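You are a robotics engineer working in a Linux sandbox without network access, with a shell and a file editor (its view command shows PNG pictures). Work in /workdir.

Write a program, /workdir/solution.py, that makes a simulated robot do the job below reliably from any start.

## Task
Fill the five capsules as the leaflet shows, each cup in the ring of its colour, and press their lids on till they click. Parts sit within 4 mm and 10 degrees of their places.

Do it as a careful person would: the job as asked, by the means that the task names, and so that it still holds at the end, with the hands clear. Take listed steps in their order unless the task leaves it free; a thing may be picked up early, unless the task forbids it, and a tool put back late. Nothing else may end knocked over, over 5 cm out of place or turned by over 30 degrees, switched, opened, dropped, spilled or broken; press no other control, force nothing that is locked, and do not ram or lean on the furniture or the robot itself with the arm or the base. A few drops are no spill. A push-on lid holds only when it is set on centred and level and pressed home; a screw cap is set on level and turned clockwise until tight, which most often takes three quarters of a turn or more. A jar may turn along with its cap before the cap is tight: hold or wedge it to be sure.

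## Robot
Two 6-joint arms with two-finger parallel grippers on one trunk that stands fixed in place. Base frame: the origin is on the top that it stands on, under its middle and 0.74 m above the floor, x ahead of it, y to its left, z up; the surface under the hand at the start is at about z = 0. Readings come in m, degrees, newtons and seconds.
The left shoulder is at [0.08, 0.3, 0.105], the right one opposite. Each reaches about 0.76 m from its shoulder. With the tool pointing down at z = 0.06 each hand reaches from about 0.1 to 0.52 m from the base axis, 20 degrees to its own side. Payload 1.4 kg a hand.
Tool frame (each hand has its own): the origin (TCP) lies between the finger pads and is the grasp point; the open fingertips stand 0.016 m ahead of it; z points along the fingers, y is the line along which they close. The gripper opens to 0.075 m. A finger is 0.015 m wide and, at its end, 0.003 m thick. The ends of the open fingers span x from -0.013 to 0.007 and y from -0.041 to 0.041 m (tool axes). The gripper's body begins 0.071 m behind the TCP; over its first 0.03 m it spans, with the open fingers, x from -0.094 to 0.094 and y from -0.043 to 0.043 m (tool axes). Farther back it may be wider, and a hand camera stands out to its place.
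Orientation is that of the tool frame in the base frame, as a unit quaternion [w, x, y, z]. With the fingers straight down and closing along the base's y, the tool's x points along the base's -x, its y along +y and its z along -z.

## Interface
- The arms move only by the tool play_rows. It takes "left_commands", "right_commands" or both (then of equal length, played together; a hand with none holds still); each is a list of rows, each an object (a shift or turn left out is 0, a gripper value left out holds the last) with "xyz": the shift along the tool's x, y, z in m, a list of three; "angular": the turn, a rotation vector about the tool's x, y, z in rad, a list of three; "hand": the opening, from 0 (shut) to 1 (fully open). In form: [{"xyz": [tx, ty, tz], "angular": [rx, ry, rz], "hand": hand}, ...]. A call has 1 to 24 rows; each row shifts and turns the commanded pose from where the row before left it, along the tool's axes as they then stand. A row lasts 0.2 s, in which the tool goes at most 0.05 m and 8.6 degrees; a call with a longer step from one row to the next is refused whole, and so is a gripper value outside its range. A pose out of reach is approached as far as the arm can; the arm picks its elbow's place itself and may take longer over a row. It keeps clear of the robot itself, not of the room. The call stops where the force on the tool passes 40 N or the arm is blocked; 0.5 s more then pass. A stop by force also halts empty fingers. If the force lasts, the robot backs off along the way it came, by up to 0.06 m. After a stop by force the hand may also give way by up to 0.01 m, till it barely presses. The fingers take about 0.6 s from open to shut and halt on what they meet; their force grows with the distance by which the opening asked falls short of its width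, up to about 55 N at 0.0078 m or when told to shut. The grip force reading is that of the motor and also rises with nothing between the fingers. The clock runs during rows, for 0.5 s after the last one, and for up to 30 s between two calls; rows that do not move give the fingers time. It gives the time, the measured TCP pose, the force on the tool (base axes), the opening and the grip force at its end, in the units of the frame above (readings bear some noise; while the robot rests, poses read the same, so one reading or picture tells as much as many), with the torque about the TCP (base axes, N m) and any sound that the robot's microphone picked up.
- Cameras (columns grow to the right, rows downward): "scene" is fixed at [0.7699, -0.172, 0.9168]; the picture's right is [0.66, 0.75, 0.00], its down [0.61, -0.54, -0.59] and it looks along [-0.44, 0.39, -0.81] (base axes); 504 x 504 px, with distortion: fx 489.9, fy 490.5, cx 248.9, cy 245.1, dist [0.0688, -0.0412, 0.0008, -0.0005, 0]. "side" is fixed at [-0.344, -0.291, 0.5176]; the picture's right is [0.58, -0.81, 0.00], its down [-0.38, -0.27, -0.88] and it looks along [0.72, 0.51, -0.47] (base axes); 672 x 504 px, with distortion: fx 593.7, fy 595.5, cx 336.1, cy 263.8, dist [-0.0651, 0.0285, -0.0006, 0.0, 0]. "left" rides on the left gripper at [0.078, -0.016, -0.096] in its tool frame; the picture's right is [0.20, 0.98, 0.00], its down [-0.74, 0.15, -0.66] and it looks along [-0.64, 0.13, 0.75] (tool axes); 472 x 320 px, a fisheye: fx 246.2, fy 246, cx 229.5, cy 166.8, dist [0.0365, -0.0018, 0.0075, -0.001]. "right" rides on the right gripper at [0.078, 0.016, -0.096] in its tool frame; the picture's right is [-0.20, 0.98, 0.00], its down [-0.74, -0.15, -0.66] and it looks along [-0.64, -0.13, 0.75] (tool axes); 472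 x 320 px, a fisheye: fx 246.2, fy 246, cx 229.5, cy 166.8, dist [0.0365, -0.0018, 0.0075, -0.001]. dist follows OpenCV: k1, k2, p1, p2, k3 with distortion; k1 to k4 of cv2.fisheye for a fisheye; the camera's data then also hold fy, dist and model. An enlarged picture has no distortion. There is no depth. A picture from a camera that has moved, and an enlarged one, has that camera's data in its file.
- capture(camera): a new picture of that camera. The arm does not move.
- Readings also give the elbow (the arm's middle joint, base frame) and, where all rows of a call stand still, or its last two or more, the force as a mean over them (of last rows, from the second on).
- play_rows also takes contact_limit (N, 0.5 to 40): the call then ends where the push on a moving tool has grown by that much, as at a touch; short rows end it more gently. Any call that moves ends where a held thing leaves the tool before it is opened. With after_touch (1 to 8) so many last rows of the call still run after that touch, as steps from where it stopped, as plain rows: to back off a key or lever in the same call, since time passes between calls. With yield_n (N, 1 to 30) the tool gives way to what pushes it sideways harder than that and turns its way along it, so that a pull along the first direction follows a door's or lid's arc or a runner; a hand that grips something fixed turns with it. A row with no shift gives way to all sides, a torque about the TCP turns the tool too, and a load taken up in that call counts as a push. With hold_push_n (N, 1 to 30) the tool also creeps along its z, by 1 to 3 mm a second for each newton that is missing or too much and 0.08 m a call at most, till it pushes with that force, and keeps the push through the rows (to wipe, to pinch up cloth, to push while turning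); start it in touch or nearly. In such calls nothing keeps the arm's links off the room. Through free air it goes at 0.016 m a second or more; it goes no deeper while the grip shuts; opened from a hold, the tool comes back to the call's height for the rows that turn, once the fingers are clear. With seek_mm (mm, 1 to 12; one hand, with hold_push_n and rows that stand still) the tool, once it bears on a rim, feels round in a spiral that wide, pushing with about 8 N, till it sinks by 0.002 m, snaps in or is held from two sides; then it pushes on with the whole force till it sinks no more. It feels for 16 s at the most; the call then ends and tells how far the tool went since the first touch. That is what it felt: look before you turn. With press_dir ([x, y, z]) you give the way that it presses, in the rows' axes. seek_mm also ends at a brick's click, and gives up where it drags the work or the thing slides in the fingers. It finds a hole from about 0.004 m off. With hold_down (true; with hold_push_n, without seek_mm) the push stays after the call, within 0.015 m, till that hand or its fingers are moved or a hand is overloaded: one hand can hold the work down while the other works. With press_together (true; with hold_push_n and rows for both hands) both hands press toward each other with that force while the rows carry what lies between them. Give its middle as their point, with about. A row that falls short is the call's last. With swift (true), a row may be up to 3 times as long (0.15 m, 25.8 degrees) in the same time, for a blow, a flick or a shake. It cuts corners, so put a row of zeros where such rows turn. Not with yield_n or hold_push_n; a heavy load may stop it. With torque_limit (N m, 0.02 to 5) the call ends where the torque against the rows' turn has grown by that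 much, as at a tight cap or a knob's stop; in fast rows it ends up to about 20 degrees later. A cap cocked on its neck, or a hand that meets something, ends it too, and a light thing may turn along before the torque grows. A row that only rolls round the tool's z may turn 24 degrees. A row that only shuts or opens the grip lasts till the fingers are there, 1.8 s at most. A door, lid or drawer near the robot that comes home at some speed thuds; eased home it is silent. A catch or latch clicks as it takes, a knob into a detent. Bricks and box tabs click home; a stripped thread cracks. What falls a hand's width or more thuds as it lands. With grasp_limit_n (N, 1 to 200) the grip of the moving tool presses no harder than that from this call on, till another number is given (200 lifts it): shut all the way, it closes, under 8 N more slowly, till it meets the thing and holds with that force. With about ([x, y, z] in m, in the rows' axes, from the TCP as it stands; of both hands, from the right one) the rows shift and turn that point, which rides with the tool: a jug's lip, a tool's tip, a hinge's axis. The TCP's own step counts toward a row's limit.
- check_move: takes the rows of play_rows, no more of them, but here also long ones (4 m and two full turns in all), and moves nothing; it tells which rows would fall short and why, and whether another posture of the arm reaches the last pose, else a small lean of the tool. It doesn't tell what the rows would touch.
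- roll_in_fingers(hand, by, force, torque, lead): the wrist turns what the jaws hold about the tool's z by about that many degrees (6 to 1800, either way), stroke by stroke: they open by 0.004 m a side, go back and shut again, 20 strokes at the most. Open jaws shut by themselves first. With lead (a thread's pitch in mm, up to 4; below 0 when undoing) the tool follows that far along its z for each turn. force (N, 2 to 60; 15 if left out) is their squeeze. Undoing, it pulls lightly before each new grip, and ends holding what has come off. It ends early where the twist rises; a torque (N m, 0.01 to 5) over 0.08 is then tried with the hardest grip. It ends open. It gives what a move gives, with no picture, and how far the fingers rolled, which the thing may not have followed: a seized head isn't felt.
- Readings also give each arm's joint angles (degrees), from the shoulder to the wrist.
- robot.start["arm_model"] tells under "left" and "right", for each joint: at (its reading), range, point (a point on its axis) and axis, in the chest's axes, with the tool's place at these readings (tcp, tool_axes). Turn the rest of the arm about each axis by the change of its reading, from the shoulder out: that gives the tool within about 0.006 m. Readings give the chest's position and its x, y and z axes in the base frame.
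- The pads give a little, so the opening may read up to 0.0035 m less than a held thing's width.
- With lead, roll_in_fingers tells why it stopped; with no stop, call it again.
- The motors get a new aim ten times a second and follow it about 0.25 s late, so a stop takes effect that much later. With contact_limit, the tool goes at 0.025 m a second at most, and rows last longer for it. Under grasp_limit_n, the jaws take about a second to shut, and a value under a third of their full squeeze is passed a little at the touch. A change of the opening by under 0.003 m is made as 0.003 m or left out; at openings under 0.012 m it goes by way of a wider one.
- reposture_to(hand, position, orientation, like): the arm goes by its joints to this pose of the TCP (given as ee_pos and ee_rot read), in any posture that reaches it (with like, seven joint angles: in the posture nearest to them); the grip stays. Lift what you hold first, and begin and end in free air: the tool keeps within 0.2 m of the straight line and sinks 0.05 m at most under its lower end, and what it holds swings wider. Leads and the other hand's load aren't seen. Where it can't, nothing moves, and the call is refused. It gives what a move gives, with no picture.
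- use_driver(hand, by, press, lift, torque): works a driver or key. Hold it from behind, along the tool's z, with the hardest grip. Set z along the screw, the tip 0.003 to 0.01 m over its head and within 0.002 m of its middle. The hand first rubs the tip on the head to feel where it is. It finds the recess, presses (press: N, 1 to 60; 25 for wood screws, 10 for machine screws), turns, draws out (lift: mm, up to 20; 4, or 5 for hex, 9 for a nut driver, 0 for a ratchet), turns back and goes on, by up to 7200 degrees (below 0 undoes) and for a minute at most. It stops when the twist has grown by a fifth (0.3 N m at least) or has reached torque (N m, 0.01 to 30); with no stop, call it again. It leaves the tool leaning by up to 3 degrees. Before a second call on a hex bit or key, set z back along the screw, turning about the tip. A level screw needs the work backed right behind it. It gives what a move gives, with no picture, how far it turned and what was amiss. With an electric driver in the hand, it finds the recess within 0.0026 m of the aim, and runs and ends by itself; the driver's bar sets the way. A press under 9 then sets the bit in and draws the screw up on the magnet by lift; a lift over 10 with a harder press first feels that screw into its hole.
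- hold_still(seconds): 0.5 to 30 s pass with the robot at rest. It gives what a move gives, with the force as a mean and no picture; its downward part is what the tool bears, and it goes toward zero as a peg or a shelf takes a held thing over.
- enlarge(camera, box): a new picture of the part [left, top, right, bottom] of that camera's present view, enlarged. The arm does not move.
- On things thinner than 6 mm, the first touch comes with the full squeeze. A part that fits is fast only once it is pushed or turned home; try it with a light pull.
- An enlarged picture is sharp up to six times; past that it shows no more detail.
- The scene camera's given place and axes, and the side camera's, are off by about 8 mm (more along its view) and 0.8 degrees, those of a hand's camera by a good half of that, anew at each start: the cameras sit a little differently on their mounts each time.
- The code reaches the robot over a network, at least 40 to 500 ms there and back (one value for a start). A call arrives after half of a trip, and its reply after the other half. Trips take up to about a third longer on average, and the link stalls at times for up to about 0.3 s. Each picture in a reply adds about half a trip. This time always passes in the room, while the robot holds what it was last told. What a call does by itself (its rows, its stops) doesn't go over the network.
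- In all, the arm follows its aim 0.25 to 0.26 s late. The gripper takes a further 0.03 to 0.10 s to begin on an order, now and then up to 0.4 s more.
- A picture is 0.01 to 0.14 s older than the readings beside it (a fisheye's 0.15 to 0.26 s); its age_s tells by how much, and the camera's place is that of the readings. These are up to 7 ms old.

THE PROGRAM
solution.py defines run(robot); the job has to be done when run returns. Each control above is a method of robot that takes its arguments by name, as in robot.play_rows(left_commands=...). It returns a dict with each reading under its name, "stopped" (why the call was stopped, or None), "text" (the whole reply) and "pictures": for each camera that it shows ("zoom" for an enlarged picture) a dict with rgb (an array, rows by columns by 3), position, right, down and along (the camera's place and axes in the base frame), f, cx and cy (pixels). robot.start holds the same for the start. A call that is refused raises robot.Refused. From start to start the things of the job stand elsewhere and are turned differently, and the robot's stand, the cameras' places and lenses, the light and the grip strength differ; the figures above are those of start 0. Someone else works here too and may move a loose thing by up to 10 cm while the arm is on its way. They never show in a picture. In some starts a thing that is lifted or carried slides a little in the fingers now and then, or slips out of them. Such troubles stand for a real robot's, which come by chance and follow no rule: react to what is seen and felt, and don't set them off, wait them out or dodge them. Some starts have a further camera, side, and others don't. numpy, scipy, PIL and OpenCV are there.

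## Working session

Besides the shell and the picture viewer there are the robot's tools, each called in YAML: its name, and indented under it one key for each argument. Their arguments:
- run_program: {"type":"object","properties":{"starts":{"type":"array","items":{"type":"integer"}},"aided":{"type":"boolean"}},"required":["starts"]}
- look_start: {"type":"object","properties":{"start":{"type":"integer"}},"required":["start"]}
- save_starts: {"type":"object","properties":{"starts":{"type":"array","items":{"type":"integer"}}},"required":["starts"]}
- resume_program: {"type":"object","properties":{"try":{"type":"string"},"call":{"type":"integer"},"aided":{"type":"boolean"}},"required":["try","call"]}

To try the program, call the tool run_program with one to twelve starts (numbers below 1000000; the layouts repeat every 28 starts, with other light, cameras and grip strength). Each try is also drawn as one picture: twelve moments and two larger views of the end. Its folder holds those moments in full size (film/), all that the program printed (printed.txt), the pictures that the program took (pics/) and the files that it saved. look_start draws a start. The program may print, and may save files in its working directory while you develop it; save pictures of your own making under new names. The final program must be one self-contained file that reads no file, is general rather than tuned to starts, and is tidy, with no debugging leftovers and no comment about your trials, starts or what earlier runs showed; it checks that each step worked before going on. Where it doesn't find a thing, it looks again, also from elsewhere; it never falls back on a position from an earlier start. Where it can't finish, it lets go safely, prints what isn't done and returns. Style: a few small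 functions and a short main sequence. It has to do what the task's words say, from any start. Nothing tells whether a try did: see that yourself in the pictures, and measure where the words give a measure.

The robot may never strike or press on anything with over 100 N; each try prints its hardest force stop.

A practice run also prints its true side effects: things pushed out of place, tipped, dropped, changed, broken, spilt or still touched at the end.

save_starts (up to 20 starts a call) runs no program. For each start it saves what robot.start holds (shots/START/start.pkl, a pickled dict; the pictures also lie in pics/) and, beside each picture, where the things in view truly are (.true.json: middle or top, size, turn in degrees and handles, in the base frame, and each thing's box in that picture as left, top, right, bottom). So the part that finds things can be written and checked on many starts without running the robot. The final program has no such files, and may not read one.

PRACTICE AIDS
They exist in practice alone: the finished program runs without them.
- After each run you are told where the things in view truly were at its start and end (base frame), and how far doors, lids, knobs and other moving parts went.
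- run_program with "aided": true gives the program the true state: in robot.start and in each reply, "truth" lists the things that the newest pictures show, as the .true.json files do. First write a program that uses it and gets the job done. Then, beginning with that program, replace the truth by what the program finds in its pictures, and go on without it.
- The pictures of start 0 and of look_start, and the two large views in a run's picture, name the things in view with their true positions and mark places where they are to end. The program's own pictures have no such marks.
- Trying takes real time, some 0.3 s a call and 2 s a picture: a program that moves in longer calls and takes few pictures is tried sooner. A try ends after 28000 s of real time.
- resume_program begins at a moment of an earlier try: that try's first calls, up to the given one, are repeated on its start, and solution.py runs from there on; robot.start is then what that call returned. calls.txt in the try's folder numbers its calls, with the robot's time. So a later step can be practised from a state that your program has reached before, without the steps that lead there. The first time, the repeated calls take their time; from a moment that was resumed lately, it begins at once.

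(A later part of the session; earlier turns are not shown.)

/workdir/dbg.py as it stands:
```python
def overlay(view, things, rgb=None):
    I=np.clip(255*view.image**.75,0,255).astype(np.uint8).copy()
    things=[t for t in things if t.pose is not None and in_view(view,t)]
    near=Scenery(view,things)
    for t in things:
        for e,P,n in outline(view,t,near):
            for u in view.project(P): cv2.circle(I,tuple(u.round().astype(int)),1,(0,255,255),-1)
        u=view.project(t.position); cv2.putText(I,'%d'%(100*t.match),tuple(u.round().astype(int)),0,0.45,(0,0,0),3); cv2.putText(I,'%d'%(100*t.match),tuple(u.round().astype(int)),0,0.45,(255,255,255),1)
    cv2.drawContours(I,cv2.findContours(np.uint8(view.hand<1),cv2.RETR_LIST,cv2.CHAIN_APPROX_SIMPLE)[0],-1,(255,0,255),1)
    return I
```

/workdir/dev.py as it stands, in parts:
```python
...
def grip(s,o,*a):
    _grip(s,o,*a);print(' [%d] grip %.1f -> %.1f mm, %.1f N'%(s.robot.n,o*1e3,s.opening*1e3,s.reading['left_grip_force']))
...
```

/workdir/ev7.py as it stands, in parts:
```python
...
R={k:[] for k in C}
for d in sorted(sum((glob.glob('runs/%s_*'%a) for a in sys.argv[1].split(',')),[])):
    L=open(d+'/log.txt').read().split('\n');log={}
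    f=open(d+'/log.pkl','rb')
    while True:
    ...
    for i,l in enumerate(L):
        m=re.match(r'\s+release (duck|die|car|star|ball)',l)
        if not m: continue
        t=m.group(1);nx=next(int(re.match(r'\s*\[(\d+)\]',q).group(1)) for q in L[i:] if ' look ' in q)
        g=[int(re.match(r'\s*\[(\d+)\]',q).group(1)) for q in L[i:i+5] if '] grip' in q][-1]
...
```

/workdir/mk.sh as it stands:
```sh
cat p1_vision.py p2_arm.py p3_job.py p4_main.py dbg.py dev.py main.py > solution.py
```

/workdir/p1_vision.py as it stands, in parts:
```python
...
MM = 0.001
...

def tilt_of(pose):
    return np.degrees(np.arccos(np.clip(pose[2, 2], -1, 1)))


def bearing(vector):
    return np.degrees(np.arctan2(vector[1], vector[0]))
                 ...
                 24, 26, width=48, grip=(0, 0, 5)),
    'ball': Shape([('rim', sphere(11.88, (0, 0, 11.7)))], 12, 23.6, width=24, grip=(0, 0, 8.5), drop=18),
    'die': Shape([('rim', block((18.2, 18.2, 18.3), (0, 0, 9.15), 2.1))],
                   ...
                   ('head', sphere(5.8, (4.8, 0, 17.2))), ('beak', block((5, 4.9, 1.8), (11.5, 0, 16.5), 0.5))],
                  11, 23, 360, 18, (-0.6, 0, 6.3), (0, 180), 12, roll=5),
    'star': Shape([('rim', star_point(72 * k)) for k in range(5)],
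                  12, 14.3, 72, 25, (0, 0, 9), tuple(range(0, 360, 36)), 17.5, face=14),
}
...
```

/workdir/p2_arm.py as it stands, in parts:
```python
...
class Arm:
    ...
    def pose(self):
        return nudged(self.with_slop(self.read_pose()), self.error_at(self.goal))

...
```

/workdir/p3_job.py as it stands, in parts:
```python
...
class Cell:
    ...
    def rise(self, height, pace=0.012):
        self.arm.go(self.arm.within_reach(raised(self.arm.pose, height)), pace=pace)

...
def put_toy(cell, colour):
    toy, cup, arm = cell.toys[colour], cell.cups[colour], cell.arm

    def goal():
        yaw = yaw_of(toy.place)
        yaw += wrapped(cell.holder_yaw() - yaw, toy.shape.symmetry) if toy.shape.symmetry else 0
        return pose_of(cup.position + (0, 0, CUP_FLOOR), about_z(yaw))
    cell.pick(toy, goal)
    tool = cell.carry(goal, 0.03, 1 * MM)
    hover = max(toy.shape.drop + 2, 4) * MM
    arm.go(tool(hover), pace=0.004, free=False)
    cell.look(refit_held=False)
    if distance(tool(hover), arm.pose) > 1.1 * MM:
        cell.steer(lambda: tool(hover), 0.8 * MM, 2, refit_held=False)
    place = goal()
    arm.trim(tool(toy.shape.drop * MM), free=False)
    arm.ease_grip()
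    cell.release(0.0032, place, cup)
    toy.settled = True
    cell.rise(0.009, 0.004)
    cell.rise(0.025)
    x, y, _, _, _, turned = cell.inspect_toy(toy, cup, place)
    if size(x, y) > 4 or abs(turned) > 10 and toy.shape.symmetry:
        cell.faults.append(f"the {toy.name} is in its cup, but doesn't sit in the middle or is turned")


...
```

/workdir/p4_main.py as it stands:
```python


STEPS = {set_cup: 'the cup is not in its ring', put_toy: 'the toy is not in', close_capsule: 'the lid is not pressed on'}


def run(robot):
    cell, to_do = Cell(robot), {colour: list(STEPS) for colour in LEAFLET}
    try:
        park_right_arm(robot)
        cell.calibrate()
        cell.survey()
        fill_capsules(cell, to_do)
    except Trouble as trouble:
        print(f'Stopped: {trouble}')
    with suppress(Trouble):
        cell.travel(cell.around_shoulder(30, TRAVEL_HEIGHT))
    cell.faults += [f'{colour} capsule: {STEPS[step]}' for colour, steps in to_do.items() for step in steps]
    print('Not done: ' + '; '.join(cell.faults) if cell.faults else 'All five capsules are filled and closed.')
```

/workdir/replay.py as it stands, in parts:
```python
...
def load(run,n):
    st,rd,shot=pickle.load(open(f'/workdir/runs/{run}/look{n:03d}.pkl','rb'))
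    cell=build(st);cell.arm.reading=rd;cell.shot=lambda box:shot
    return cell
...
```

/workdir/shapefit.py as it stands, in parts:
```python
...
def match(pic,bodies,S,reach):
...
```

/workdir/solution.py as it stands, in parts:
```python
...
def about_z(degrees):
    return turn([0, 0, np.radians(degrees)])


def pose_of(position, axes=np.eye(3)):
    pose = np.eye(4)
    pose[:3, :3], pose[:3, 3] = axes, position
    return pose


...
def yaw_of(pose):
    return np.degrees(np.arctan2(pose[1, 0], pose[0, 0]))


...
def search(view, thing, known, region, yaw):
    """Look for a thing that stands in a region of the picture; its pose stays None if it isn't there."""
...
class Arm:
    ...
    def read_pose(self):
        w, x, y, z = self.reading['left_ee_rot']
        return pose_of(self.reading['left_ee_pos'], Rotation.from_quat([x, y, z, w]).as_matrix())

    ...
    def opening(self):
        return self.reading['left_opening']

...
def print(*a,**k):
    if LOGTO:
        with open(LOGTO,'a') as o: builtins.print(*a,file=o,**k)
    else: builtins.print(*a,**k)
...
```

```bash
cd /workdir && export OMP_NUM_THREADS=1; cat > ev8.py <<'EOF'
# per toy release: true drop, tip height from the pick (readings) and offset from the cup in tool axes
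import sys,re,glob,pickle,numpy as np
from solution import *
import builtins;print=builtins.print
C=dict(duck='green',die='pink',car='blue',star='red',ball='yellow')
REST=dict(duck=42.3,die=40.3,car=39.3,star=38.6,ball=42.5)
R={k:[] for k in C}
for d in sorted(sum((glob.glob('runs/%s_*'%a) for a in sys.argv[1].split(',')),[])):
    L=open(d+'/log.txt').read().split('\n');log={}
    f=open(d+'/log.pkl','rb')
    while True:
        try:n,k,a,r=pickle.load(f);log[n]=r
        except EOFError:break
    for i,l in enumerate(L):
        m=re.match(r'\s+release (duck|die|car|star|ball)',l)
        if not m: continue
        t=m.group(1)
        g=[int(re.match(r'\s*\[(\d+)\]',q).group(1)) for q in L[i:i+5] if '] grip' in q][-1]
        hold=[q for q in L[:i] if 'hold [' in q][-1];hold=np.array(re.search(r'hold \[([^\]]*)\]',hold).group(1).split(),float)
        tr=lambda n,*w:next((np.r_[np.array(x['centre'])*1e3,x['yaw'],x['tilt']] for x in log[n].get('truth') or [] if all(q in x['name'] for q in w)),np.full(5,np.nan))
        w,x,y,z=log[g]['left_ee_rot'];ax=about_z(yaw_of(pose_of((0,0,0),Rotation.from_quat([x,y,z,w]).as_matrix())))[:2,:2]
        a,c=tr(g-1,t),tr(g-1,C[t],'cup');a2,c2=tr(g+2,t),tr(g+2,C[t],'cup')
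        drop=a[2]-REST[t];tips=hold[2]*.94-hold[0]*.342*-1-16*.94-.8*.342
        R[t].append('%-7s op %.1f>%.1f z %.1f drop %4.1f hold %s tips %4.1f  off x%+.1f y%+.1f | after x%+.1f y%+.1f cup moved %+d %+d %+d'%(d[5:].replace('start',''),log[g-1]['left_opening']*1e3,log[g]['left_opening']*1e3,log[g]['left_ee_pos'][2]*1e3,drop,hold[:3],drop+tips,*((a-c)[:2]@ax),*((a2-c2)[:2]@ax),*np.nan_to_num((c2-c)[:3])))
for t in R:
    print(t);[print('  ',x) for x in R[t]]
EOF
python ev8.py 030,034,038
```

```text
duck
   030_10  op 17.4>21.3 z 70.1 drop 15.7 hold [ 2.6  0.4 19.4] tips 19.5  off x+0.8 y+0.6 | after x+0.8 y+0.6 cup moved +0 +0 +0
   030_20  op 17.3>20.4 z 64.0 drop 15.7 hold [ 2.  -0.4 23.1] tips 22.8  off x+2.2 y-2.0 | after x+2.3 y-3.4 cup moved +0 +0 +0
   030_23  op 17.8>21.7 z 71.8 drop 19.7 hold [ 2.3 -0.9 20.5] tips 24.4  off x+0.0 y+0.0 | after x+0.6 y-2.2 cup moved -1 +1 +0
   030_24  op 17.4>21.3 z 67.1 drop 16.7 hold [ 3.3  0.1 21.1] tips 22.3  off x+2.1 y+0.8 | after x+2.1 y+0.8 cup moved +0 +0 +0
   030_3   op 17.1>20.3 z 67.2 drop 14.7 hold [ 2.2  0.3 20.5] tips 19.4  off x+0.0 y+0.0 | after x-0.7 y+0.7 cup moved +0 +0 +0
   030_6   op 17.2>21.2 z 68.6 drop 16.7 hold [ 2.7  0.1 21.7] tips 22.7  off x+0.0 y+0.0 | after x+0.0 y+0.0 cup moved +0 +0 +0
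   034_25  op 17.3>20.2 z 69.6 drop 16.7 hold [ 3.   0.5 21.2] tips 22.3  off x+0.7 y+0.7 | after x+0.8 y+2.1 cup moved +0 +0 +0
   034_26  op 17.2>19.8 z 79.5 drop 17.7 hold [ 3.3  0.5 22.9] tips 25.0  off x+0.7 y+0.7 | after x+1.5 y+1.3 cup moved +0 +0 +0
   034_27  op 17.4>21.3 z 67.1 drop 16.7 hold [ 3.2  0.5 21.1] tips 22.3  off x+0.0 y+0.0 | after x-0.8 y+2.1 cup moved -1 +0 +0
   034_31  op 17.4>21.3 z 70.3 drop 16.7 hold [ 2.6  0.6 21.4] tips 22.4  off x+0.7 y+0.7 | after x+0.7 y+0.7 cup moved +0 +0 +0
   034_33  op 17.3>20.5 z 65.6 drop 15.7 hold [ 2.5  0.6 21.1] tips 21.1  off x-0.7 y+0.7 | after x-0.7 y+0.7 cup moved +0 +0 +0
   034_35  op 17.4>21.5 z 61.2 drop 13.7 hold [ 2.4  0.5 21.6] tips 19.5  off x+0.7 y-0.7 | after x+0.7 y+0.7 cup moved +0 +1 +0
   038_32  op 17.4>19.2 z 66.9 drop 14.7 hold [ 2.5  0.7 21.4] tips 20.4  off x+1.4 y-0.0 | after x+1.4 y-0.0 cup moved +0 +0 +0
   038_37  op 17.2>20.2 z 58.2 drop  9.7 hold [ 2.6  0.6 21.6] tips 15.6  off x+1.4 y-0.1 | after x+1.4 y-0.1 cup moved +0 +0 +0
   038_39  op 17.5>20.3 z 61.1 drop 10.7 hold [ 2.7  0.4 21. ] tips 16.0  off x+1.4 y+0.0 | after x+2.1 y+0.8 cup moved +0 +0 +0
   038_42  op 17.3>18.8 z 63.2 drop  9.7 hold [ 2.3  0.7 21.1] tips 15.0  off x+2.8 y-0.0 | after x+2.1 y+0.7 cup moved -1 +0 +34
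   038_49  op 17.2>20.4 z 69.1 drop 13.7 hold [ 4.2  0.6 22.5] tips 21.0  off x+1.4 y-0.0 | after x+0.8 y+2.1 cup moved -1 +0 +0
   038_50  op 17.0>18.9 z 62.3 drop 11.7 hold [ 2.8  0.5 23. ] tips 19.0  off x+1.4 y-0.0 | after x+2.1 y+0.7 cup moved +0 +0 +0
die
   030_10  op 17.7>20.8 z 75.5 drop 10.7 hold [ 4.2  0.1 27.3] tips 22.5  off x-0.7 y+0.8 | after x+0.0 y+0.0 cup moved +0 -1 +0
   030_20  op 17.8>21.6 z 61.9 drop  9.7 hold [ 4.3  0.1 25.8] tips 20.1  off x+0.0 y+0.0 | after x-0.7 y-0.7 cup moved +0 +0 +0
   030_23  op 17.8>21.8 z 75.3 drop 11.7 hold [ 3.9  0.2 27.3] tips 23.4  off x+0.0 y+0.0 | after x+0.0 y+0.0 cup moved +0 +0 +0
   030_24  op 17.8>21.8 z 69.0 drop 10.7 hold [ 5.   0.3 27.5] tips 22.9  off x+0.7 y+0.7 | after x+0.7 y+0.7 cup moved +0 +0 +0
   030_3   op 17.8>21.7 z 72.0 drop 10.7 hold [ 4.4  0.  26.9] tips 22.2  off x+0.0 y+0.0 | after x+0.0 y+0.0 cup moved +0 +0 +0
   030_6   op 17.8>21.8 z 69.8 drop  9.7 hold [ 5.1  0.2 26.4] tips 20.9  off x+0.8 y+0.6 | after x+0.8 y+0.6 cup moved +0 +0 +0
   034_25  op 17.7>20.7 z 71.2 drop 10.7 hold [ 4.5 -0.  26.9] tips 22.2  off x+0.0 y+0.0 | after x+0.0 y+0.0 cup moved +0 +0 +0
   034_26  op 17.8>21.8 z 77.8 drop  8.7 hold [ 4.2  0.1 27.5] tips 20.7  off x+1.4 y+1.4 | after x+1.4 y+2.9 cup moved +0 +0 +0
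   034_27  op 17.6>20.7 z 67.3 drop  9.7 hold [ 4.4  0.1 27.7] tips 21.9  off x+0.7 y+0.7 | after x+2.2 y-2.0 cup moved +0 -1 +0
   034_31  op 17.6>21.6 z 70.4 drop  8.7 hold [ 4.6  0.2 28.2] tips 21.5  off x+0.7 y+0.7 | after x+1.4 y-0.0 cup moved +0 +0 +0
   034_33  op 17.6>20.5 z 67.5 drop  9.7 hold [ 5.8 -0.1 27.4] tips 22.1  off x+0.7 y-0.7 | after x+3.5 y-0.7 cup moved +0 +0 +0
   034_35  op 17.8>21.5 z 64.8 drop  9.7 hold [ 5.3  0.3 28. ] tips 22.5  off x+0.7 y+0.7 | after x+0.7 y+0.7 cup moved +0 +0 +0
   038_32  op 17.6>20.6 z 65.0 drop  0.7 hold [ 4.9  0.1 28.5] tips 13.9  off x+0.0 y+0.0 | after x+1.4 y+1.4 cup moved +2 +1 +0
   038_37  op 17.6>20.6 z 55.6 drop -0.3 hold [ 5.8  0.3 28.3] tips 13.0  off x+0.0 y+0.0 | after x-1.3 y+1.5 cup moved +0 +1 +1
   038_39  op 17.7>20.5 z 60.1 drop -0.3 hold [ 4.9  0.2 28.7] tips 13.0  off x+0.0 y+0.0 | after x-0.7 y-0.7 cup moved +0 +0 +0
   038_42  op 17.7>20.5 z 63.6 drop -0.3 hold [ 5.3  0.2 28.5] tips 13.0  off x-0.7 y+0.7 | after x+0.0 y+0.0 cup moved +0 -1 +1
   038_49  op 17.6>20.6 z 65.2 drop -0.3 hold [ 6.   0.3 29.9] tips 14.5  off x+0.7 y+0.7 | after x+0.0 y+0.0 cup moved -1 +0 +0
   038_50  op 17.6>20.5 z 58.3 drop -0.3 hold [ 4.7  0.2 29. ] tips 13.3  off x+0.0 y+0.0 | after x+0.7 y+0.7 cup moved +0 +0 +0
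car
   030_10  op 11.2>15.1 z 69.9 drop  5.7 hold [ 7.9 -0.2 28.2] tips 19.6  off x+0.0 y+0.0 | after x-3.6 y-0.4 cup moved +0 +0 +0
   030_20  op 12.5>15.6 z 59.8 drop  4.7 hold [ 6.6 -0.3 25.1] tips 15.2  off x+0.7 y+0.7 | after x-0.0 y+1.4 cup moved +0 +0 +0
   030_23  op 12.5>16.6 z 66.7 drop  3.7 hold [ 7.6 -0.4 27.3] tips 16.6  off x+0.7 y-0.7 | after x+0.7 y-0.7 cup moved +0 +0 +0
   030_24  op 12.5>16.5 z 61.7 drop  3.7 hold [ 5.3 -0.5 26.1] tips 14.7  off x-0.7 y-0.7 | after x-0.7 y-0.7 cup moved +0 +0 +0
   030_3   op 10.9>14.0 z 67.6 drop  4.7 hold [ 8.3 -0.3 27.8] tips 18.4  off x-0.7 y+0.7 | after x-0.7 y-0.7 cup moved +0 +0 +0
   030_6   op 12.5>16.6 z 64.1 drop  5.7 hold [ 6.4 -0.  26.8] tips 17.8  off x+0.8 y+0.6 | after x+0.8 y+0.6 cup moved +0 +0 +0
   034_25  op 12.4>16.6 z 65.3 drop  4.7 hold [ 7.4 -0.5 27.5] tips 17.8  off x+0.0 y+0.0 | after x+0.0 y+0.0 cup moved +0 +0 +0
   034_26  op 12.6>16.6 z 70.2 drop  5.7 hold [ 7.2 -0.1 26.7] tips 17.9  off x-0.7 y+0.7 | after x+3.6 y+0.5 cup moved +0 +0 +0
   034_27  op 12.5>15.8 z 61.9 drop  4.7 hold [ 6.9 -0.1 26. ] tips 16.2  off x+0.0 y+0.0 | after x-0.7 y+0.7 cup moved +0 +0 +0
   034_31  op 12.5>15.4 z 64.7 drop  3.7 hold [ 6.7  0.  27.3] tips 16.3  off x+0.7 y-0.7 | after x+2.8 y-0.0 cup moved +0 +0 +0
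   034_33  op 12.6>16.6 z 64.6 drop  6.7 hold [ 6.9 -0.1 26. ] tips 18.2  off x+1.4 y-0.0 | after x+1.4 y-1.4 cup moved +0 +0 +0
   034_35  op 12.6>16.6 z 60.3 drop  4.7 hold [ 7.6 -0.1 27.3] tips 17.6  off x+0.7 y+0.7 | after x+2.1 y+0.7 cup moved +0 +0 +0
   038_32  op 12.5>15.5 z 61.1 drop  1.7 hold [ 7.1  0.1 27.4] tips 14.6  off x+0.7 y+0.7 | after x+0.7 y+0.7 cup moved +0 +0 +0
   038_37  op 12.5>15.5 z 53.9 drop -0.3 hold [ 5.6  0.2 26.2] tips 10.9  off x-0.6 y+0.8 | after x+0.1 y+1.4 cup moved +0 +0 +1
   038_39  op 12.5>15.6 z 57.5 drop -0.3 hold [ 6.3  0.  26.3] tips 11.3  off x+0.0 y+0.0 | after x+0.0 y+0.0 cup moved +0 +0 +1
   038_49  op 12.4>15.6 z 61.0 drop -0.3 hold [ 7.2  0.  28.6] tips 13.7  off x+0.7 y-0.7 | after x+0.7 y-0.7 cup moved +0 +0 +1
   038_50  op 11.2>14.1 z 57.4 drop -0.3 hold [ 7.3 -0.3 28.2] tips 13.4  off x+0.0 y+0.0 | after x+0.1 y+1.4 cup moved +0 +0 +1
star
   030_10  op 23.9>27.8 z 82.3 drop 20.4 hold [ 3.7 -1.2 23.8] tips 28.7  off x+0.0 y+0.0 | after x+2.2 y-0.2 cup moved +1 +0 +0
   030_20  op 24.0>27.8 z 69.8 drop 20.4 hold [ 3.8 -1.2 23.3] tips 28.3  off x-0.1 y-2.2 | after x+1.4 y+0.4 cup moved +2 +0 +0
   030_23  op 24.0>28.0 z 79.5 drop 20.4 hold [ 4.  -1.2 23. ] tips 28.1  off x-1.3 y-0.4 | after x-1.3 y-0.4 cup moved +1 -1 +0
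   030_24  op 24.0>27.9 z 75.0 drop 20.4 hold [ 4.3 -1.1 23.4] tips 28.6  off x+0.0 y+0.0 | after x-0.9 y+0.4 cup moved +0 +1 +0
   030_3   op 23.8>28.0 z 80.1 drop 21.4 hold [ 4.2 -1.3 25.5] tips 31.5  off x-0.9 y-1.8 | after x-0.9 y-1.8 cup moved +0 +0 +0
   030_6   op 23.9>26.9 z 76.7 drop 20.4 hold [ 3.5 -1.  23.1] tips 28.0  off x+0.0 y+0.0 | after x-0.8 y+0.5 cup moved +0 +0 +0
   034_25  op 23.9>26.9 z 76.0 drop 20.4 hold [ 3.7 -1.1 23.3] tips 28.3  off x-1.4 y-0.4 | after x-2.2 y+0.0 cup moved +0 +1 +0
   034_26  op 24.0>28.0 z 84.0 drop 20.4 hold [ 3.8 -1.2 23.5] tips 28.5  off x-0.4 y-0.9 | after x-0.9 y+0.4 cup moved +1 +1 +0
   034_27  op 24.0>27.9 z 73.5 drop 20.4 hold [ 4.2 -1.1 23.8] tips 28.9  off x-0.9 y+0.4 | after x-1.4 y+4.0 cup moved +3 +2 +0
   034_31  op 24.0>27.9 z 78.3 drop 22.4 hold [ 3.1 -1.1 24.1] tips 30.8  off x-1.3 y-0.4 | after x-1.8 y-1.3 cup moved +0 +0 +0
   034_33  op 23.8>27.0 z 74.7 drop 22.4 hold [ 2.7 -1.1 23.8] tips 30.4  off x+0.0 y+0.0 | after x+0.5 y+0.9 cup moved +0 +0 +0
   034_35  op 24.1>28.1 z 70.4 drop 19.4 hold [ 3.5 -1.4 23.8] tips 27.7  off x-0.5 y-0.9 | after x+0.0 y+0.0 cup moved +1 -1 +0
   038_32  op 23.9>26.7 z 72.1 drop 14.4 hold [ 4.1 -1.2 24.2] tips 23.2  off x+0.0 y+0.0 | after x-0.9 y+0.4 cup moved -1 +1 +35
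   038_37  op 23.9>26.9 z 68.9 drop 16.4 hold [ 3.9 -1.  24.8] tips 25.7  off x+0.0 y+0.0 | after x-1.4 y-0.3 cup moved +0 +1 +0
   038_39  op 23.9>27.0 z 72.0 drop 16.4 hold [ 4.4 -1.3 24.9] tips 26.0  off x-0.4 y-0.9 | after x-0.4 y-0.9 cup moved +1 +1 +0
   038_42  op 23.9>27.0 z 73.9 drop 17.4 hold [ 3.4 -0.9 23.5] tips 25.3  off x+0.0 y+0.0 | after x+0.0 y+0.0 cup moved +1 +0 +0
   038_49  op 23.8>26.8 z 73.4 drop 15.4 hold [ 4.2 -1.2 24. ] tips 24.1  off x-0.9 y+0.5 | after x-0.9 y+0.5 cup moved +1 -1 +32
   038_50  op 24.0>26.9 z 69.8 drop 16.4 hold [ 3.8 -1.1 24.3] tips 25.2  off x+0.0 y+0.0 | after x-0.9 y+0.5 cup moved +0 +1 +0
ball
   030_10  op 22.9>26.0 z 81.4 drop 20.5 hold [ 2.2  0.1 23.4] tips 27.9  off x+0.0 y+0.0 | after x+0.5 y-0.9 cup moved +1 -1 +0
   030_20  op 23.0>26.9 z 67.8 drop 19.5 hold [ 4.6 -0.  25.1] tips 29.4  off x+0.0 y+0.0 | after x+1.7 y+1.0 cup moved +1 -1 +0
   030_23  op 23.0>27.0 z 82.5 drop 21.5 hold [ 4.  -0.1 25.1] tips 31.1  off x-0.9 y-0.5 | after x-0.5 y+0.9 cup moved +0 +0 +0
   030_24  op 22.9>26.8 z 76.1 drop 20.5 hold [ 4.9 -0.  25.5] tips 30.8  off x+0.5 y-0.8 | after x+0.5 y-0.8 cup moved +0 +0 +0
   030_3   op 22.7>25.9 z 77.0 drop 21.5 hold [ 3.   0.  21.9] tips 27.8  off x-0.9 y-0.5 | after x-0.9 y-0.5 cup moved +0 +0 +0
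   030_6   op 23.0>26.9 z 76.0 drop 20.5 hold [ 2.2  0.  23.2] tips 27.7  off x+0.4 y+1.4 | after x+2.2 y+0.1 cup moved +0 -1 +0
   034_25  op 23.0>26.9 z 80.0 drop 25.5 hold [ 3.4  0.  23. ] tips 33.0  off x+0.0 y+0.0 | after x+0.0 y+0.0 cup moved +0 +0 +0
   034_26  op 22.9>25.9 z 85.0 drop 21.5 hold [ 3.4  0.1 22.8] tips 28.8  off x+0.8 y+0.5 | after x+1.7 y+1.1 cup moved +1 -1 +0
   034_27  op 22.9>26.0 z 73.5 drop 21.5 hold [ 4.4  0.  23.4] tips 29.7  off x-1.4 y+0.3 | after x-1.4 y+0.3 cup moved +0 +0 +0
   034_31  op 22.7>26.6 z 79.7 drop 23.5 hold [ 2.9 -0.1 23.7] tips 31.5  off x+0.8 y+0.5 | after x+1.7 y+1.1 cup moved +0 -1 +0
   034_33  op 23.0>27.0 z 79.8 drop 26.5 hold [ 3.7 -0.  23.8] tips 34.8  off x+0.0 y+0.0 | after x-0.9 y-0.5 cup moved +0 +0 +0
   034_35  op 22.9>25.9 z 66.7 drop 19.5 hold [ 4.9 -0.1 23.6] tips 28.0  off x+0.9 y+0.5 | after x+2.8 y-0.7 cup moved +1 -2 +0
   038_32  op 22.4>25.3 z 76.7 drop 18.5 hold [ 3.3  0.1 24.6] tips 27.4  off x+1.4 y-0.3 | after x-0.1 y+5.8 cup moved +2 -2 +1
   038_37  op 22.7>23.5 z 64.1 drop 16.5 hold [ 2.3  0.2 22.6] tips 23.2  off x+1.7 y+1.0 | after x+5.6 y+4.4 cup moved +2 +1 +35
   038_39  op 23.0>25.6 z 70.8 drop 16.5 hold [ 3.8 -0.4 24.6] tips 25.6  off x+0.8 y+0.5 | after x+0.8 y+0.5 cup moved -2 +1 +32
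   038_42  op 23.0>26.0 z 73.9 drop 15.5 hold [ 3.9 -0.  25. ] tips 25.0  off x+1.4 y-0.3 | after x+1.4 y-0.3 cup moved +0 +0 +0
   038_49  op 23.0>24.4 z 74.8 drop 18.5 hold [ 1.5  0.5 23.1] tips 25.4  off x+2.2 y+0.2 | after x+2.2 y+0.2 cup moved -2 +1 +32
   038_50  op 23.0>25.9 z 68.5 drop 16.5 hold [ 5.  -0.3 23.9] tips 25.4  off x-0.9 y-0.5 | after x+0.0 y+0.0 cup moved +0 +0 +0
```

```bash
cd /workdir && export OMP_NUM_THREADS=1; cp p3_job.py old/p3_f.py; cp p1_vision.py old/p1_f.py; python - <<'EOF'
import re
s=open('p1_vision.py').read()
s=s.replace("grip=(0, 0, 8.5), drop=18)","grip=(0, 0, 8.5), drop=23)")
s=s.replace("(0, 180), 12, roll=5)","(0, 180), 14, roll=5)")
s=s.replace("(0, 0, 9), tuple(range(0, 360, 36)), 17.5, face=14)","(0, 0, 8.5), tuple(range(0, 360, 36)), 23, face=14)")
s=s.replace('''def tilt_of(pose):
    return np.degrees(np.arccos(np.clip(pose[2, 2], -1, 1)))


''','')
open('p1_vision.py','w').write(s)
s=open('p3_job.py').read()
s=s.replace("hover = max(toy.shape.drop + 2, 4) * MM","hover = max(toy.shape.drop, 4) * MM")
s=s.replace('''    cell.rise(0.009, 0.004)
    cell.rise(0.025)
''','''    cell.rise(0.010, 0.004)
    for change in (-0.004, 0.004):   # frees the cup, should it hang on the opened fingers
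        arm.grip(arm.opening + change, 1)
    cell.rise(0.025)
''')
open('p3_job.py','w').write(s)
EOF
grep -n tilt_of p?_*.py dev.py dbg.py; cat >> dbg.py <<'EOF'

def tilt_of(pose):
    return np.degrees(np.arccos(np.clip(pose[2, 2], -1, 1)))
EOF
sh mk.sh; python -c "import solution"; diff old/p3_f.py p3_job.py; diff old/p1_f.py p1_vision.py; sed -n 195,490p p1_vision.py
```

```text
449c449
<     hover = max(toy.shape.drop + 2, 4) * MM
---
>     hover = max(toy.shape.drop, 4) * MM
459c459,461
<     cell.rise(0.009, 0.004)
---
>     cell.rise(0.010, 0.004)
>     for change in (-0.004, 0.004):   # frees the cup, should it hang on the opened fingers
>         arm.grip(arm.opening + change, 1)
71,74d70
< def tilt_of(pose):
<     return np.degrees(np.arccos(np.clip(pose[2, 2], -1, 1)))
< 
< 
141c137
<     'ball': Shape([('rim', sphere(11.88, (0, 0, 11.7)))], 12, 23.6, width=24, grip=(0, 0, 8.5), drop=18),
---
>     'ball': Shape([('rim', sphere(11.88, (0, 0, 11.7)))], 12, 23.6, width=24, grip=(0, 0, 8.5), drop=23),
148c144
<                   11, 23, 360, 18, (-0.6, 0, 6.3), (0, 180), 12, roll=5),
---
>                   11, 23, 360, 18, (-0.6, 0, 6.3), (0, 180), 14, roll=5),
150c146
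<                   12, 14.3, 72, 25, (0, 0, 9), tuple(range(0, 360, 36)), 17.5, face=14),
---
>                   12, 14.3, 72, 25, (0, 0, 8.5), tuple(range(0, 360, 36)), 23, face=14),
class View:
    """An enlarged picture of the hand camera, with a mask for each colour and the camera's pose."""

    def __init__(self, shot, white):
        self.image = cv2.GaussianBlur(shot['rgb'].astype(np.float32), (0, 0), 0.8) / np.float32(255 * white)
        hue, saturation, value = cv2.split(cv2.cvtColor(self.image, cv2.COLOR_RGB2HSV))
        masks = {name: ((hue - low) % 360 < high - low) & (saturation > least) & (value > .04)
                 for name, (low, high, least) in HUES.items()}
        masks['white'] = (saturation < .27) & (value > .13)
        masks['milky'] = masks['white'] & (value > .3) & (self.image[..., 2] > 1.05 * self.image[..., 0])
        masks['dark'] = (saturation < .45) & (value < .27)
        self.masks = {name: mask.astype(np.float32) for name, mask in masks.items()}
        self.size, self.focal, self.centre = len(value), shot['f'], np.array([shot['cx'], shot['cy']])
        axes = np.array([shot['right'], shot['down'], shot['along']]).T
        self.pose = pose_of(shot['position'], turn(turn_of(axes)))
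        self.hand = np.full((self.size, self.size), 9, np.float32)     # 0 where the hand and its load hide the room

    def pivot(self):
        return placed(self.pose, np.array([0, 0, 0.125]))

    def local(self, points):
        return (points - self.pose[:3, 3]) @ self.pose[:3, :3]

    def project(self, points):
        local = self.local(points)
        return local[..., :2] / np.maximum(local[..., 2:], 0.02) * self.focal + self.centre


def white_of(rgb):
    """The colour of grey in a picture of the grey fingers."""
    pixels = cv2.blur(rgb.astype(np.float32), (5, 5)).reshape(-1, 3) + 1
    shade = pixels.mean(1)
    tint = pixels / shade[:, None]
    fingers = np.median(tint[shade < np.percentile(shade, 12)], axis=0)
    return np.median(tint[np.abs(tint - fingers).max(1) < 0.06], axis=0)


def within(polygon, pixels, margin):
    side = np.roll(polygon, -1, 0) - polygon
    normal = side[:, ::-1] * (1, -1) / (np.linalg.norm(side, axis=1)[:, None] + 1e-9)
    return (pixels @ normal.T - (polygon * normal).sum(1)).max(1) < margin


def silhouettes(view, thing):
    """For each piece of a thing: its kind of edge and its corners round the outline, in space and in pixels."""
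    pieces = []
    for edge, corners in thing.shape.parts:
        points = placed(thing.pose, corners * MM)
        pixels = view.project(points)
        order = cv2.convexHull(pixels.astype(np.float32), returnPoints=False)[:, 0]
        pieces.append((edge, points[order], pixels[order]))
    return pieces


def covers(view, thing, pixels):
    solid, through = np.zeros(len(pixels), bool), []
    for edge, _, polygon in silhouettes(view, thing):
        if edge == 'hole':
            through.append(within(polygon, pixels, -2))
        else:
            solid |= within(polygon, pixels, 2)
    return solid & ~np.all(through, 0) if through else solid


def distance_map(view, thing, distance, margin):
    """A thing's distance where it covers the picture, else 9; one sees on into a cup's mouth."""
    layer = np.full_like(view.hand, 9)
    for edge, _, pixels in silhouettes(view, thing):
        polygon = np.int32(pixels.round())
        cv2.fillConvexPoly(layer, polygon, {'hole': 9, 'mouth': distance + 0.02}.get(edge, distance))
        if edge not in HOLLOW:
            cv2.polylines(layer, [polygon], True, distance, 2 * margin + 1)
    return layer


class Scenery:
    """Things in a view, and for each pixel how far off the nearest of them is."""

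    def __init__(self, view, things):
        self.distances, self.nearest = {thing: distance_to(view, thing) for thing in things}, view.hand.copy()
        for thing, distance in self.distances.items():
            np.minimum(self.nearest, distance_map(view, thing, distance, 2), out=self.nearest)


def distance_to(view, thing):
    middle = thing.position + (0, 0, thing.shape.height * MM / 2)
    return float(np.linalg.norm(view.local(middle))) + (0.03 if thing.shape is SHAPES['ring'] else 0)


def in_view(view, thing):
    depth = view.local(thing.position)[2]
    return depth > 0.05 and np.abs(view.project(thing.position) - view.size / 2).max() < view.size / 2 + 12 / depth


def along_outline(edge, corners, polygon):
    """Evenly spread points round one piece, and their normals in the picture, which point away from its colour."""
    side = np.roll(polygon, -1, 0) - polygon
    length = np.linalg.norm(side, axis=1) + 1e-9
    run = np.r_[0, np.cumsum(length)]
    along = np.arange(1, run[-1], np.clip(run[-1] / 80, 2.5, 8))
    k = np.searchsorted(run, along) - 1
    points = corners[k] + ((along - run[k]) / length[k])[:, None] * (np.roll(corners, -1, 0) - corners)[k]
    return points, (side[:, ::-1] * (1, -1) / length[:, None])[k] * (-1 if edge in HOLLOW else 1)


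def outline(view, thing, scenery):
    """The part of a thing's outline that is neither hidden nor set against its own colour,
    as a list of (kind of edge, points, normals)."""
    pieces, visible, whole = silhouettes(view, thing), [], 0
    alike = [other for other in scenery.distances if other.colour == thing.colour and other is not thing]
    for edge, corners, polygon in pieces:
        if edge == 'lip':       # too shiny to show a true edge
            continue
        points, normals = along_outline(edge, corners, polygon)
        pixels = view.project(points)
        keep = (points - thing.position) @ thing.pose[:3, 2] > thing.shape.lowest * MM
        for other_edge, _, other in pieces:
            if other is not polygon and other_edge in CUT_BY.get(edge, ()):
                keep &= within(other, pixels, -0.5) if edge == 'hole' else ~within(other, pixels, 0.5)
        whole += keep.sum()
        column, row = np.clip(pixels, 0, view.size - 1).astype(int).T
        keep &= np.abs(pixels - view.size / 2).max(1) < view.size / 2 - 8
        keep &= scenery.nearest[row, column] > scenery.distances.get(thing, distance_to(view, thing)) - 0.001
        for other in alike if edge != 'mouth' else []:
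            keep &= ~covers(view, other, pixels + 3 * normals)
        if keep.any():
            visible.append((edge, points[keep], normals[keep]))
    thing.shown = sum(len(points) for _, points, _ in visible) / max(whole, 1)
    return visible


def find_edges(view, colour, edge, points, normals, reach):
    """How many pixels along each normal the colour's edge truly lies (nan where there is none),
    and whether the colour is there on the inner side."""
    band = int(round(3 * MM * view.focal / view.local(points)[:, 2].mean())) if edge == 'shell' else 0
    steps, count = np.arange(-2 * reach - 12 - band, 2 * reach + 7) / 2, 4 * reach + 1
    line = view.project(points)[:, None] + steps[:, None] * normals[:, None]
    across = (normals[:, ::-1] * (-1.2, 1.2))[:, None]
    shade = sum(sample(view.image, line + k * across) for k in (-1, 0, 1)) / 3
    mask = sample(view.masks['beak' if edge == 'beak' else colour], line)
    inside, outside = np.maximum(mask[:, 6:6 + count], 0.7 * mask[:, :count]), mask[:, -count:]
    outer, inner = shade[:, 14:-4], shade[:, 10:-8]
    change = (outer - inner) / (0.04 + (outer + inner).mean(2, keepdims=True) / 2)
    if edge == 'mouth':
        strength = 1.7 * np.maximum(-change.mean(2), 0)
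        inside, outside = np.maximum(inside, outside), 0 * outside
        score = strength * inside
    else:
        contrast = np.linalg.norm(change, axis=2)
        strength = contrast[:, band:]
        score = strength + contrast[:, :count] / 2 if band else strength
        score = score * inside * (1 - outside * (0.5 if band else 1))
    rows, best = np.arange(len(points)), np.clip(score.argmax(1), 1, count - 2)
    for _ in range(2 if band else 1):
        here = strength[rows, best]
        best = np.clip(best + (strength[rows, best + 1] > here) - (strength[rows, best - 1] > here), 1, count - 2)
    before, peak, after = (strength[rows, best + k] for k in (-1, 0, 1))
    offset = best / 2 - reach + (before - after) / 4 / np.minimum(before - 2 * peak + after, -1e-6)
    offset[(peak < np.maximum(before, after)) | (peak < 0.09) | (score.max(1) < 0.07)] = np.nan
    return offset, inside[:, 2 * reach] > 0.5


EDGE_WEIGHT = 0.2       # of one point of an outline, per square pixel
SWELL = 0.15 * MM       # by which a whole outline may look too wide or too narrow
FIXED = doubt_of(1e-3, 1e-3)


def edge_terms(view, thing, scenery, reach):
    """What the edges near a thing's outline say of its pose and the camera's, as a matrix [curvature | pull]."""
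    terms, counts = np.diag([0] * 12 + [SWELL ** -2, 0]), np.array([0, 0, 1e-6])
    for edge, points, normals in outline(view, thing, scenery):
        offset, coloured = find_edges(view, thing.colour, edge, points, normals, reach)
        weight = np.nan_to_num(EDGE_WEIGHT / (1 + (4 * offset / reach) ** 2))
        local = view.local(points)
        scale = view.focal / local[:, 2:]
        slope = np.c_[normals, -(normals * local[:, :2]).sum(1) / local[:, 2]] * scale @ view.pose[:3, :3].T
        rows = np.c_[slope, np.cross(points - thing.position, slope),
                     -slope, -np.cross(points - view.pivot(), slope), scale, np.nan_to_num(offset)]
        terms += rows.T @ (rows * weight[:, None])
        counts += np.sum(np.abs(offset) < 1.3), coloured.sum(), len(points)
    thing.match, thing.cover = counts[:2] / counts[2]
    return np.delete(terms - np.outer(terms[12], terms[12]) / terms[12, 12], 12, 1)[:12]


def fit(view, things, doubt, known, reaches, shift=(0, 0, 0)):
    """Move things and camera till the outlines lie on the picture's edges, beginning with a shift of the camera.
    Doubt is the covariance of their poses, the camera's last; returns what is left of it."""
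    prior, total = np.linalg.inv(doubt), np.r_[np.zeros(len(doubt) - 6), shift, 0, 0, 0]
    view.pose = nudged(view.pose, total[-6:])
    scenery = Scenery(view, known)
    for reach in reaches:
        curvature, pull = prior.copy(), -prior @ total
        for k, thing in enumerate(things):
            if in_view(view, thing):
                slots, terms = np.r_[6 * k:6 * k + 6, -6:0], edge_terms(view, thing, scenery, reach)
                if reach > 4 or thing.match > 0.25:
                    curvature[np.ix_(slots, slots)] += terms[:, :-1]
                    pull[slots] += terms[:, -1]
        step = np.linalg.solve(curvature, pull)
        total += step
        view.pose = nudged(view.pose, step[-6:], view.pivot())
        for thing, own in zip(things, step.reshape(-1, 6)):
            thing.pose = nudged(thing.pose, own)
        if np.abs(step.reshape(-1, 6)[:, :3]).max() > 1.5 * MM:
            scenery = Scenery(view, known)
    return np.linalg.inv(curvature)


def best_shift(view, things, scenery, reach):
    """The level shift, by reach at most, after which the things' colours fit the picture best."""
    span = np.linspace(-reach, reach, 2 * int(min(reach / MM, 12 + reach / 0.008)) + 1)
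    shifts = np.stack(np.meshgrid(span, span, [0]), -1).reshape(-1, 1, 3)
    score = -3 * np.linalg.norm(shifts[:, 0], axis=1) / reach
    for thing in things:
        mask = cv2.blur(view.masks[seeking_colour(thing)], (5, 5))
        for edge, points, normals in outline(view, thing, scenery):
            if edge != 'mouth':
                pixels = view.project(points[::2] + shifts)
                score += (sample(mask, pixels - 5 * normals[::2]) - sample(mask, pixels + 5 * normals[::2])).sum(1)
    return shifts[score.argmax(), 0]


def seeking_colour(thing):
    return 'milky' if thing.shape is SHAPES['lid'] else thing.colour


def board_in(view):
    """Mask of the wooden board with all that stands on it."""
    wood = cv2.morphologyEx(np.uint8(view.masks['wood']), cv2.MORPH_OPEN, np.ones((3, 3)))
    contours = cv2.findContours(wood, cv2.RETR_EXTERNAL, cv2.CHAIN_APPROX_SIMPLE)[0]
    mask = np.zeros(wood.shape, np.float32)
    if contours:
        least = max(map(cv2.contourArea, contours)) / 8
        cv2.fillConvexPoly(mask, cv2.convexHull(np.vstack([c for c in contours if cv2.contourArea(c) >= least])), 1)
    return mask


def likely_spots(view, thing, mask, region):
    """Places in a region of a thing's floor where a patch of the mask has about its size, the likeliest first."""
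    shape, cell = thing.shape, 2
    span = np.arange(-150, 151) * cell * MM
    ground = np.stack(np.meshgrid(span + view.pose[0, 3], span + view.pose[1, 3], [thing.floor]), -1)[:, :, 0]
    plan = sample(mask, view.project(ground + (0, 0, shape.height * MM / 2)))
    plan *= (view.local(ground)[..., 2] > 0.05) & (np.linalg.norm(view.local(ground), axis=2) < 0.33)
    radius = np.hypot(*np.mgrid[-24:25, -24:25]) * cell
    if shape is SHAPES['ring']:
        on, off = np.abs(radius - 26.5) < 2.5, (radius < 16) | (np.abs(radius - 40) < 3)
    else:
        on, off = radius < 0.65 * shape.radius, np.abs(radius - shape.radius - shape.height / 2 - 3) < 3
    score = cv2.filter2D(plan, -1, on / on.sum() - off / off.sum())
    score = cv2.GaussianBlur(score, (0, 0), 1.5)
    peaks = (score == cv2.dilate(score, np.ones((11, 11)))) & (score > 0.35) & (sample(region, view.project(ground)) > 0.5)
    return ground[peaks][np.argsort(-score[peaks])][:4]


def best_fit(view, thing, poses, doubt, known, least_shown):
    """Fit a thing from each of these poses and keep the best; one turned like the first wins a near tie."""
    best = (0, 0, 0, None)
    for pose in poses:
        thing.pose = pose
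        fit(view, [thing], block_diag(doubt, FIXED), known, (10, 8, 6, 4, 3, 3))
        score = thing.match - 0.04 * np.linalg.norm(difference(thing.pose, poses[0])[3:])
        if thing.shown > least_shown and score > best[0]:
            best = (score, thing.match, thing.shown, thing.pose)
    _, thing.match, thing.shown, thing.pose = best


def turned_poses(thing, position, yaw):
    turns = sorted(np.arange(-thing.shape.symmetry / 2, thing.shape.symmetry / 2, 18), key=abs)
    return [pose_of(position, about_z(yaw + extra)) for extra in turns or [0]]


def filled(mask):
    contours = cv2.findContours(np.uint8(mask), cv2.RETR_EXTERNAL, cv2.CHAIN_APPROX_SIMPLE)[0]
    return cv2.drawContours(np.zeros(mask.shape, np.float32), contours, -1, 1, -1)


def search(view, thing, known, region, yaw):
    """Look for a thing that stands in a region of the picture; its pose stays None if it isn't there."""
    scenery, poses = Scenery(view, known), []
    mask = view.masks[seeking_colour(thing)] * (scenery.nearest > 8)
    for spot in likely_spots(view, thing, filled(mask) if thing.shape is SHAPES['cup'] else mask, region):
        thing.pose = pose_of(spot, about_z(yaw))
        poses += turned_poses(thing, spot + best_shift(view, [thing], scenery, thing.shape.radius * MM / 2), yaw)
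    best_fit(view, thing, poses, doubt_of((10, 10, 6), (0.1, 0.1, 20)), known, 0.6)
    if thing.match < 0.5:
        thing.pose = None
        return
    ray = thing.position - view.pose[:3, 3]
    thing.pose[:3, 3] += ray * (thing.floor - thing.position[2]) / ray[2]
```

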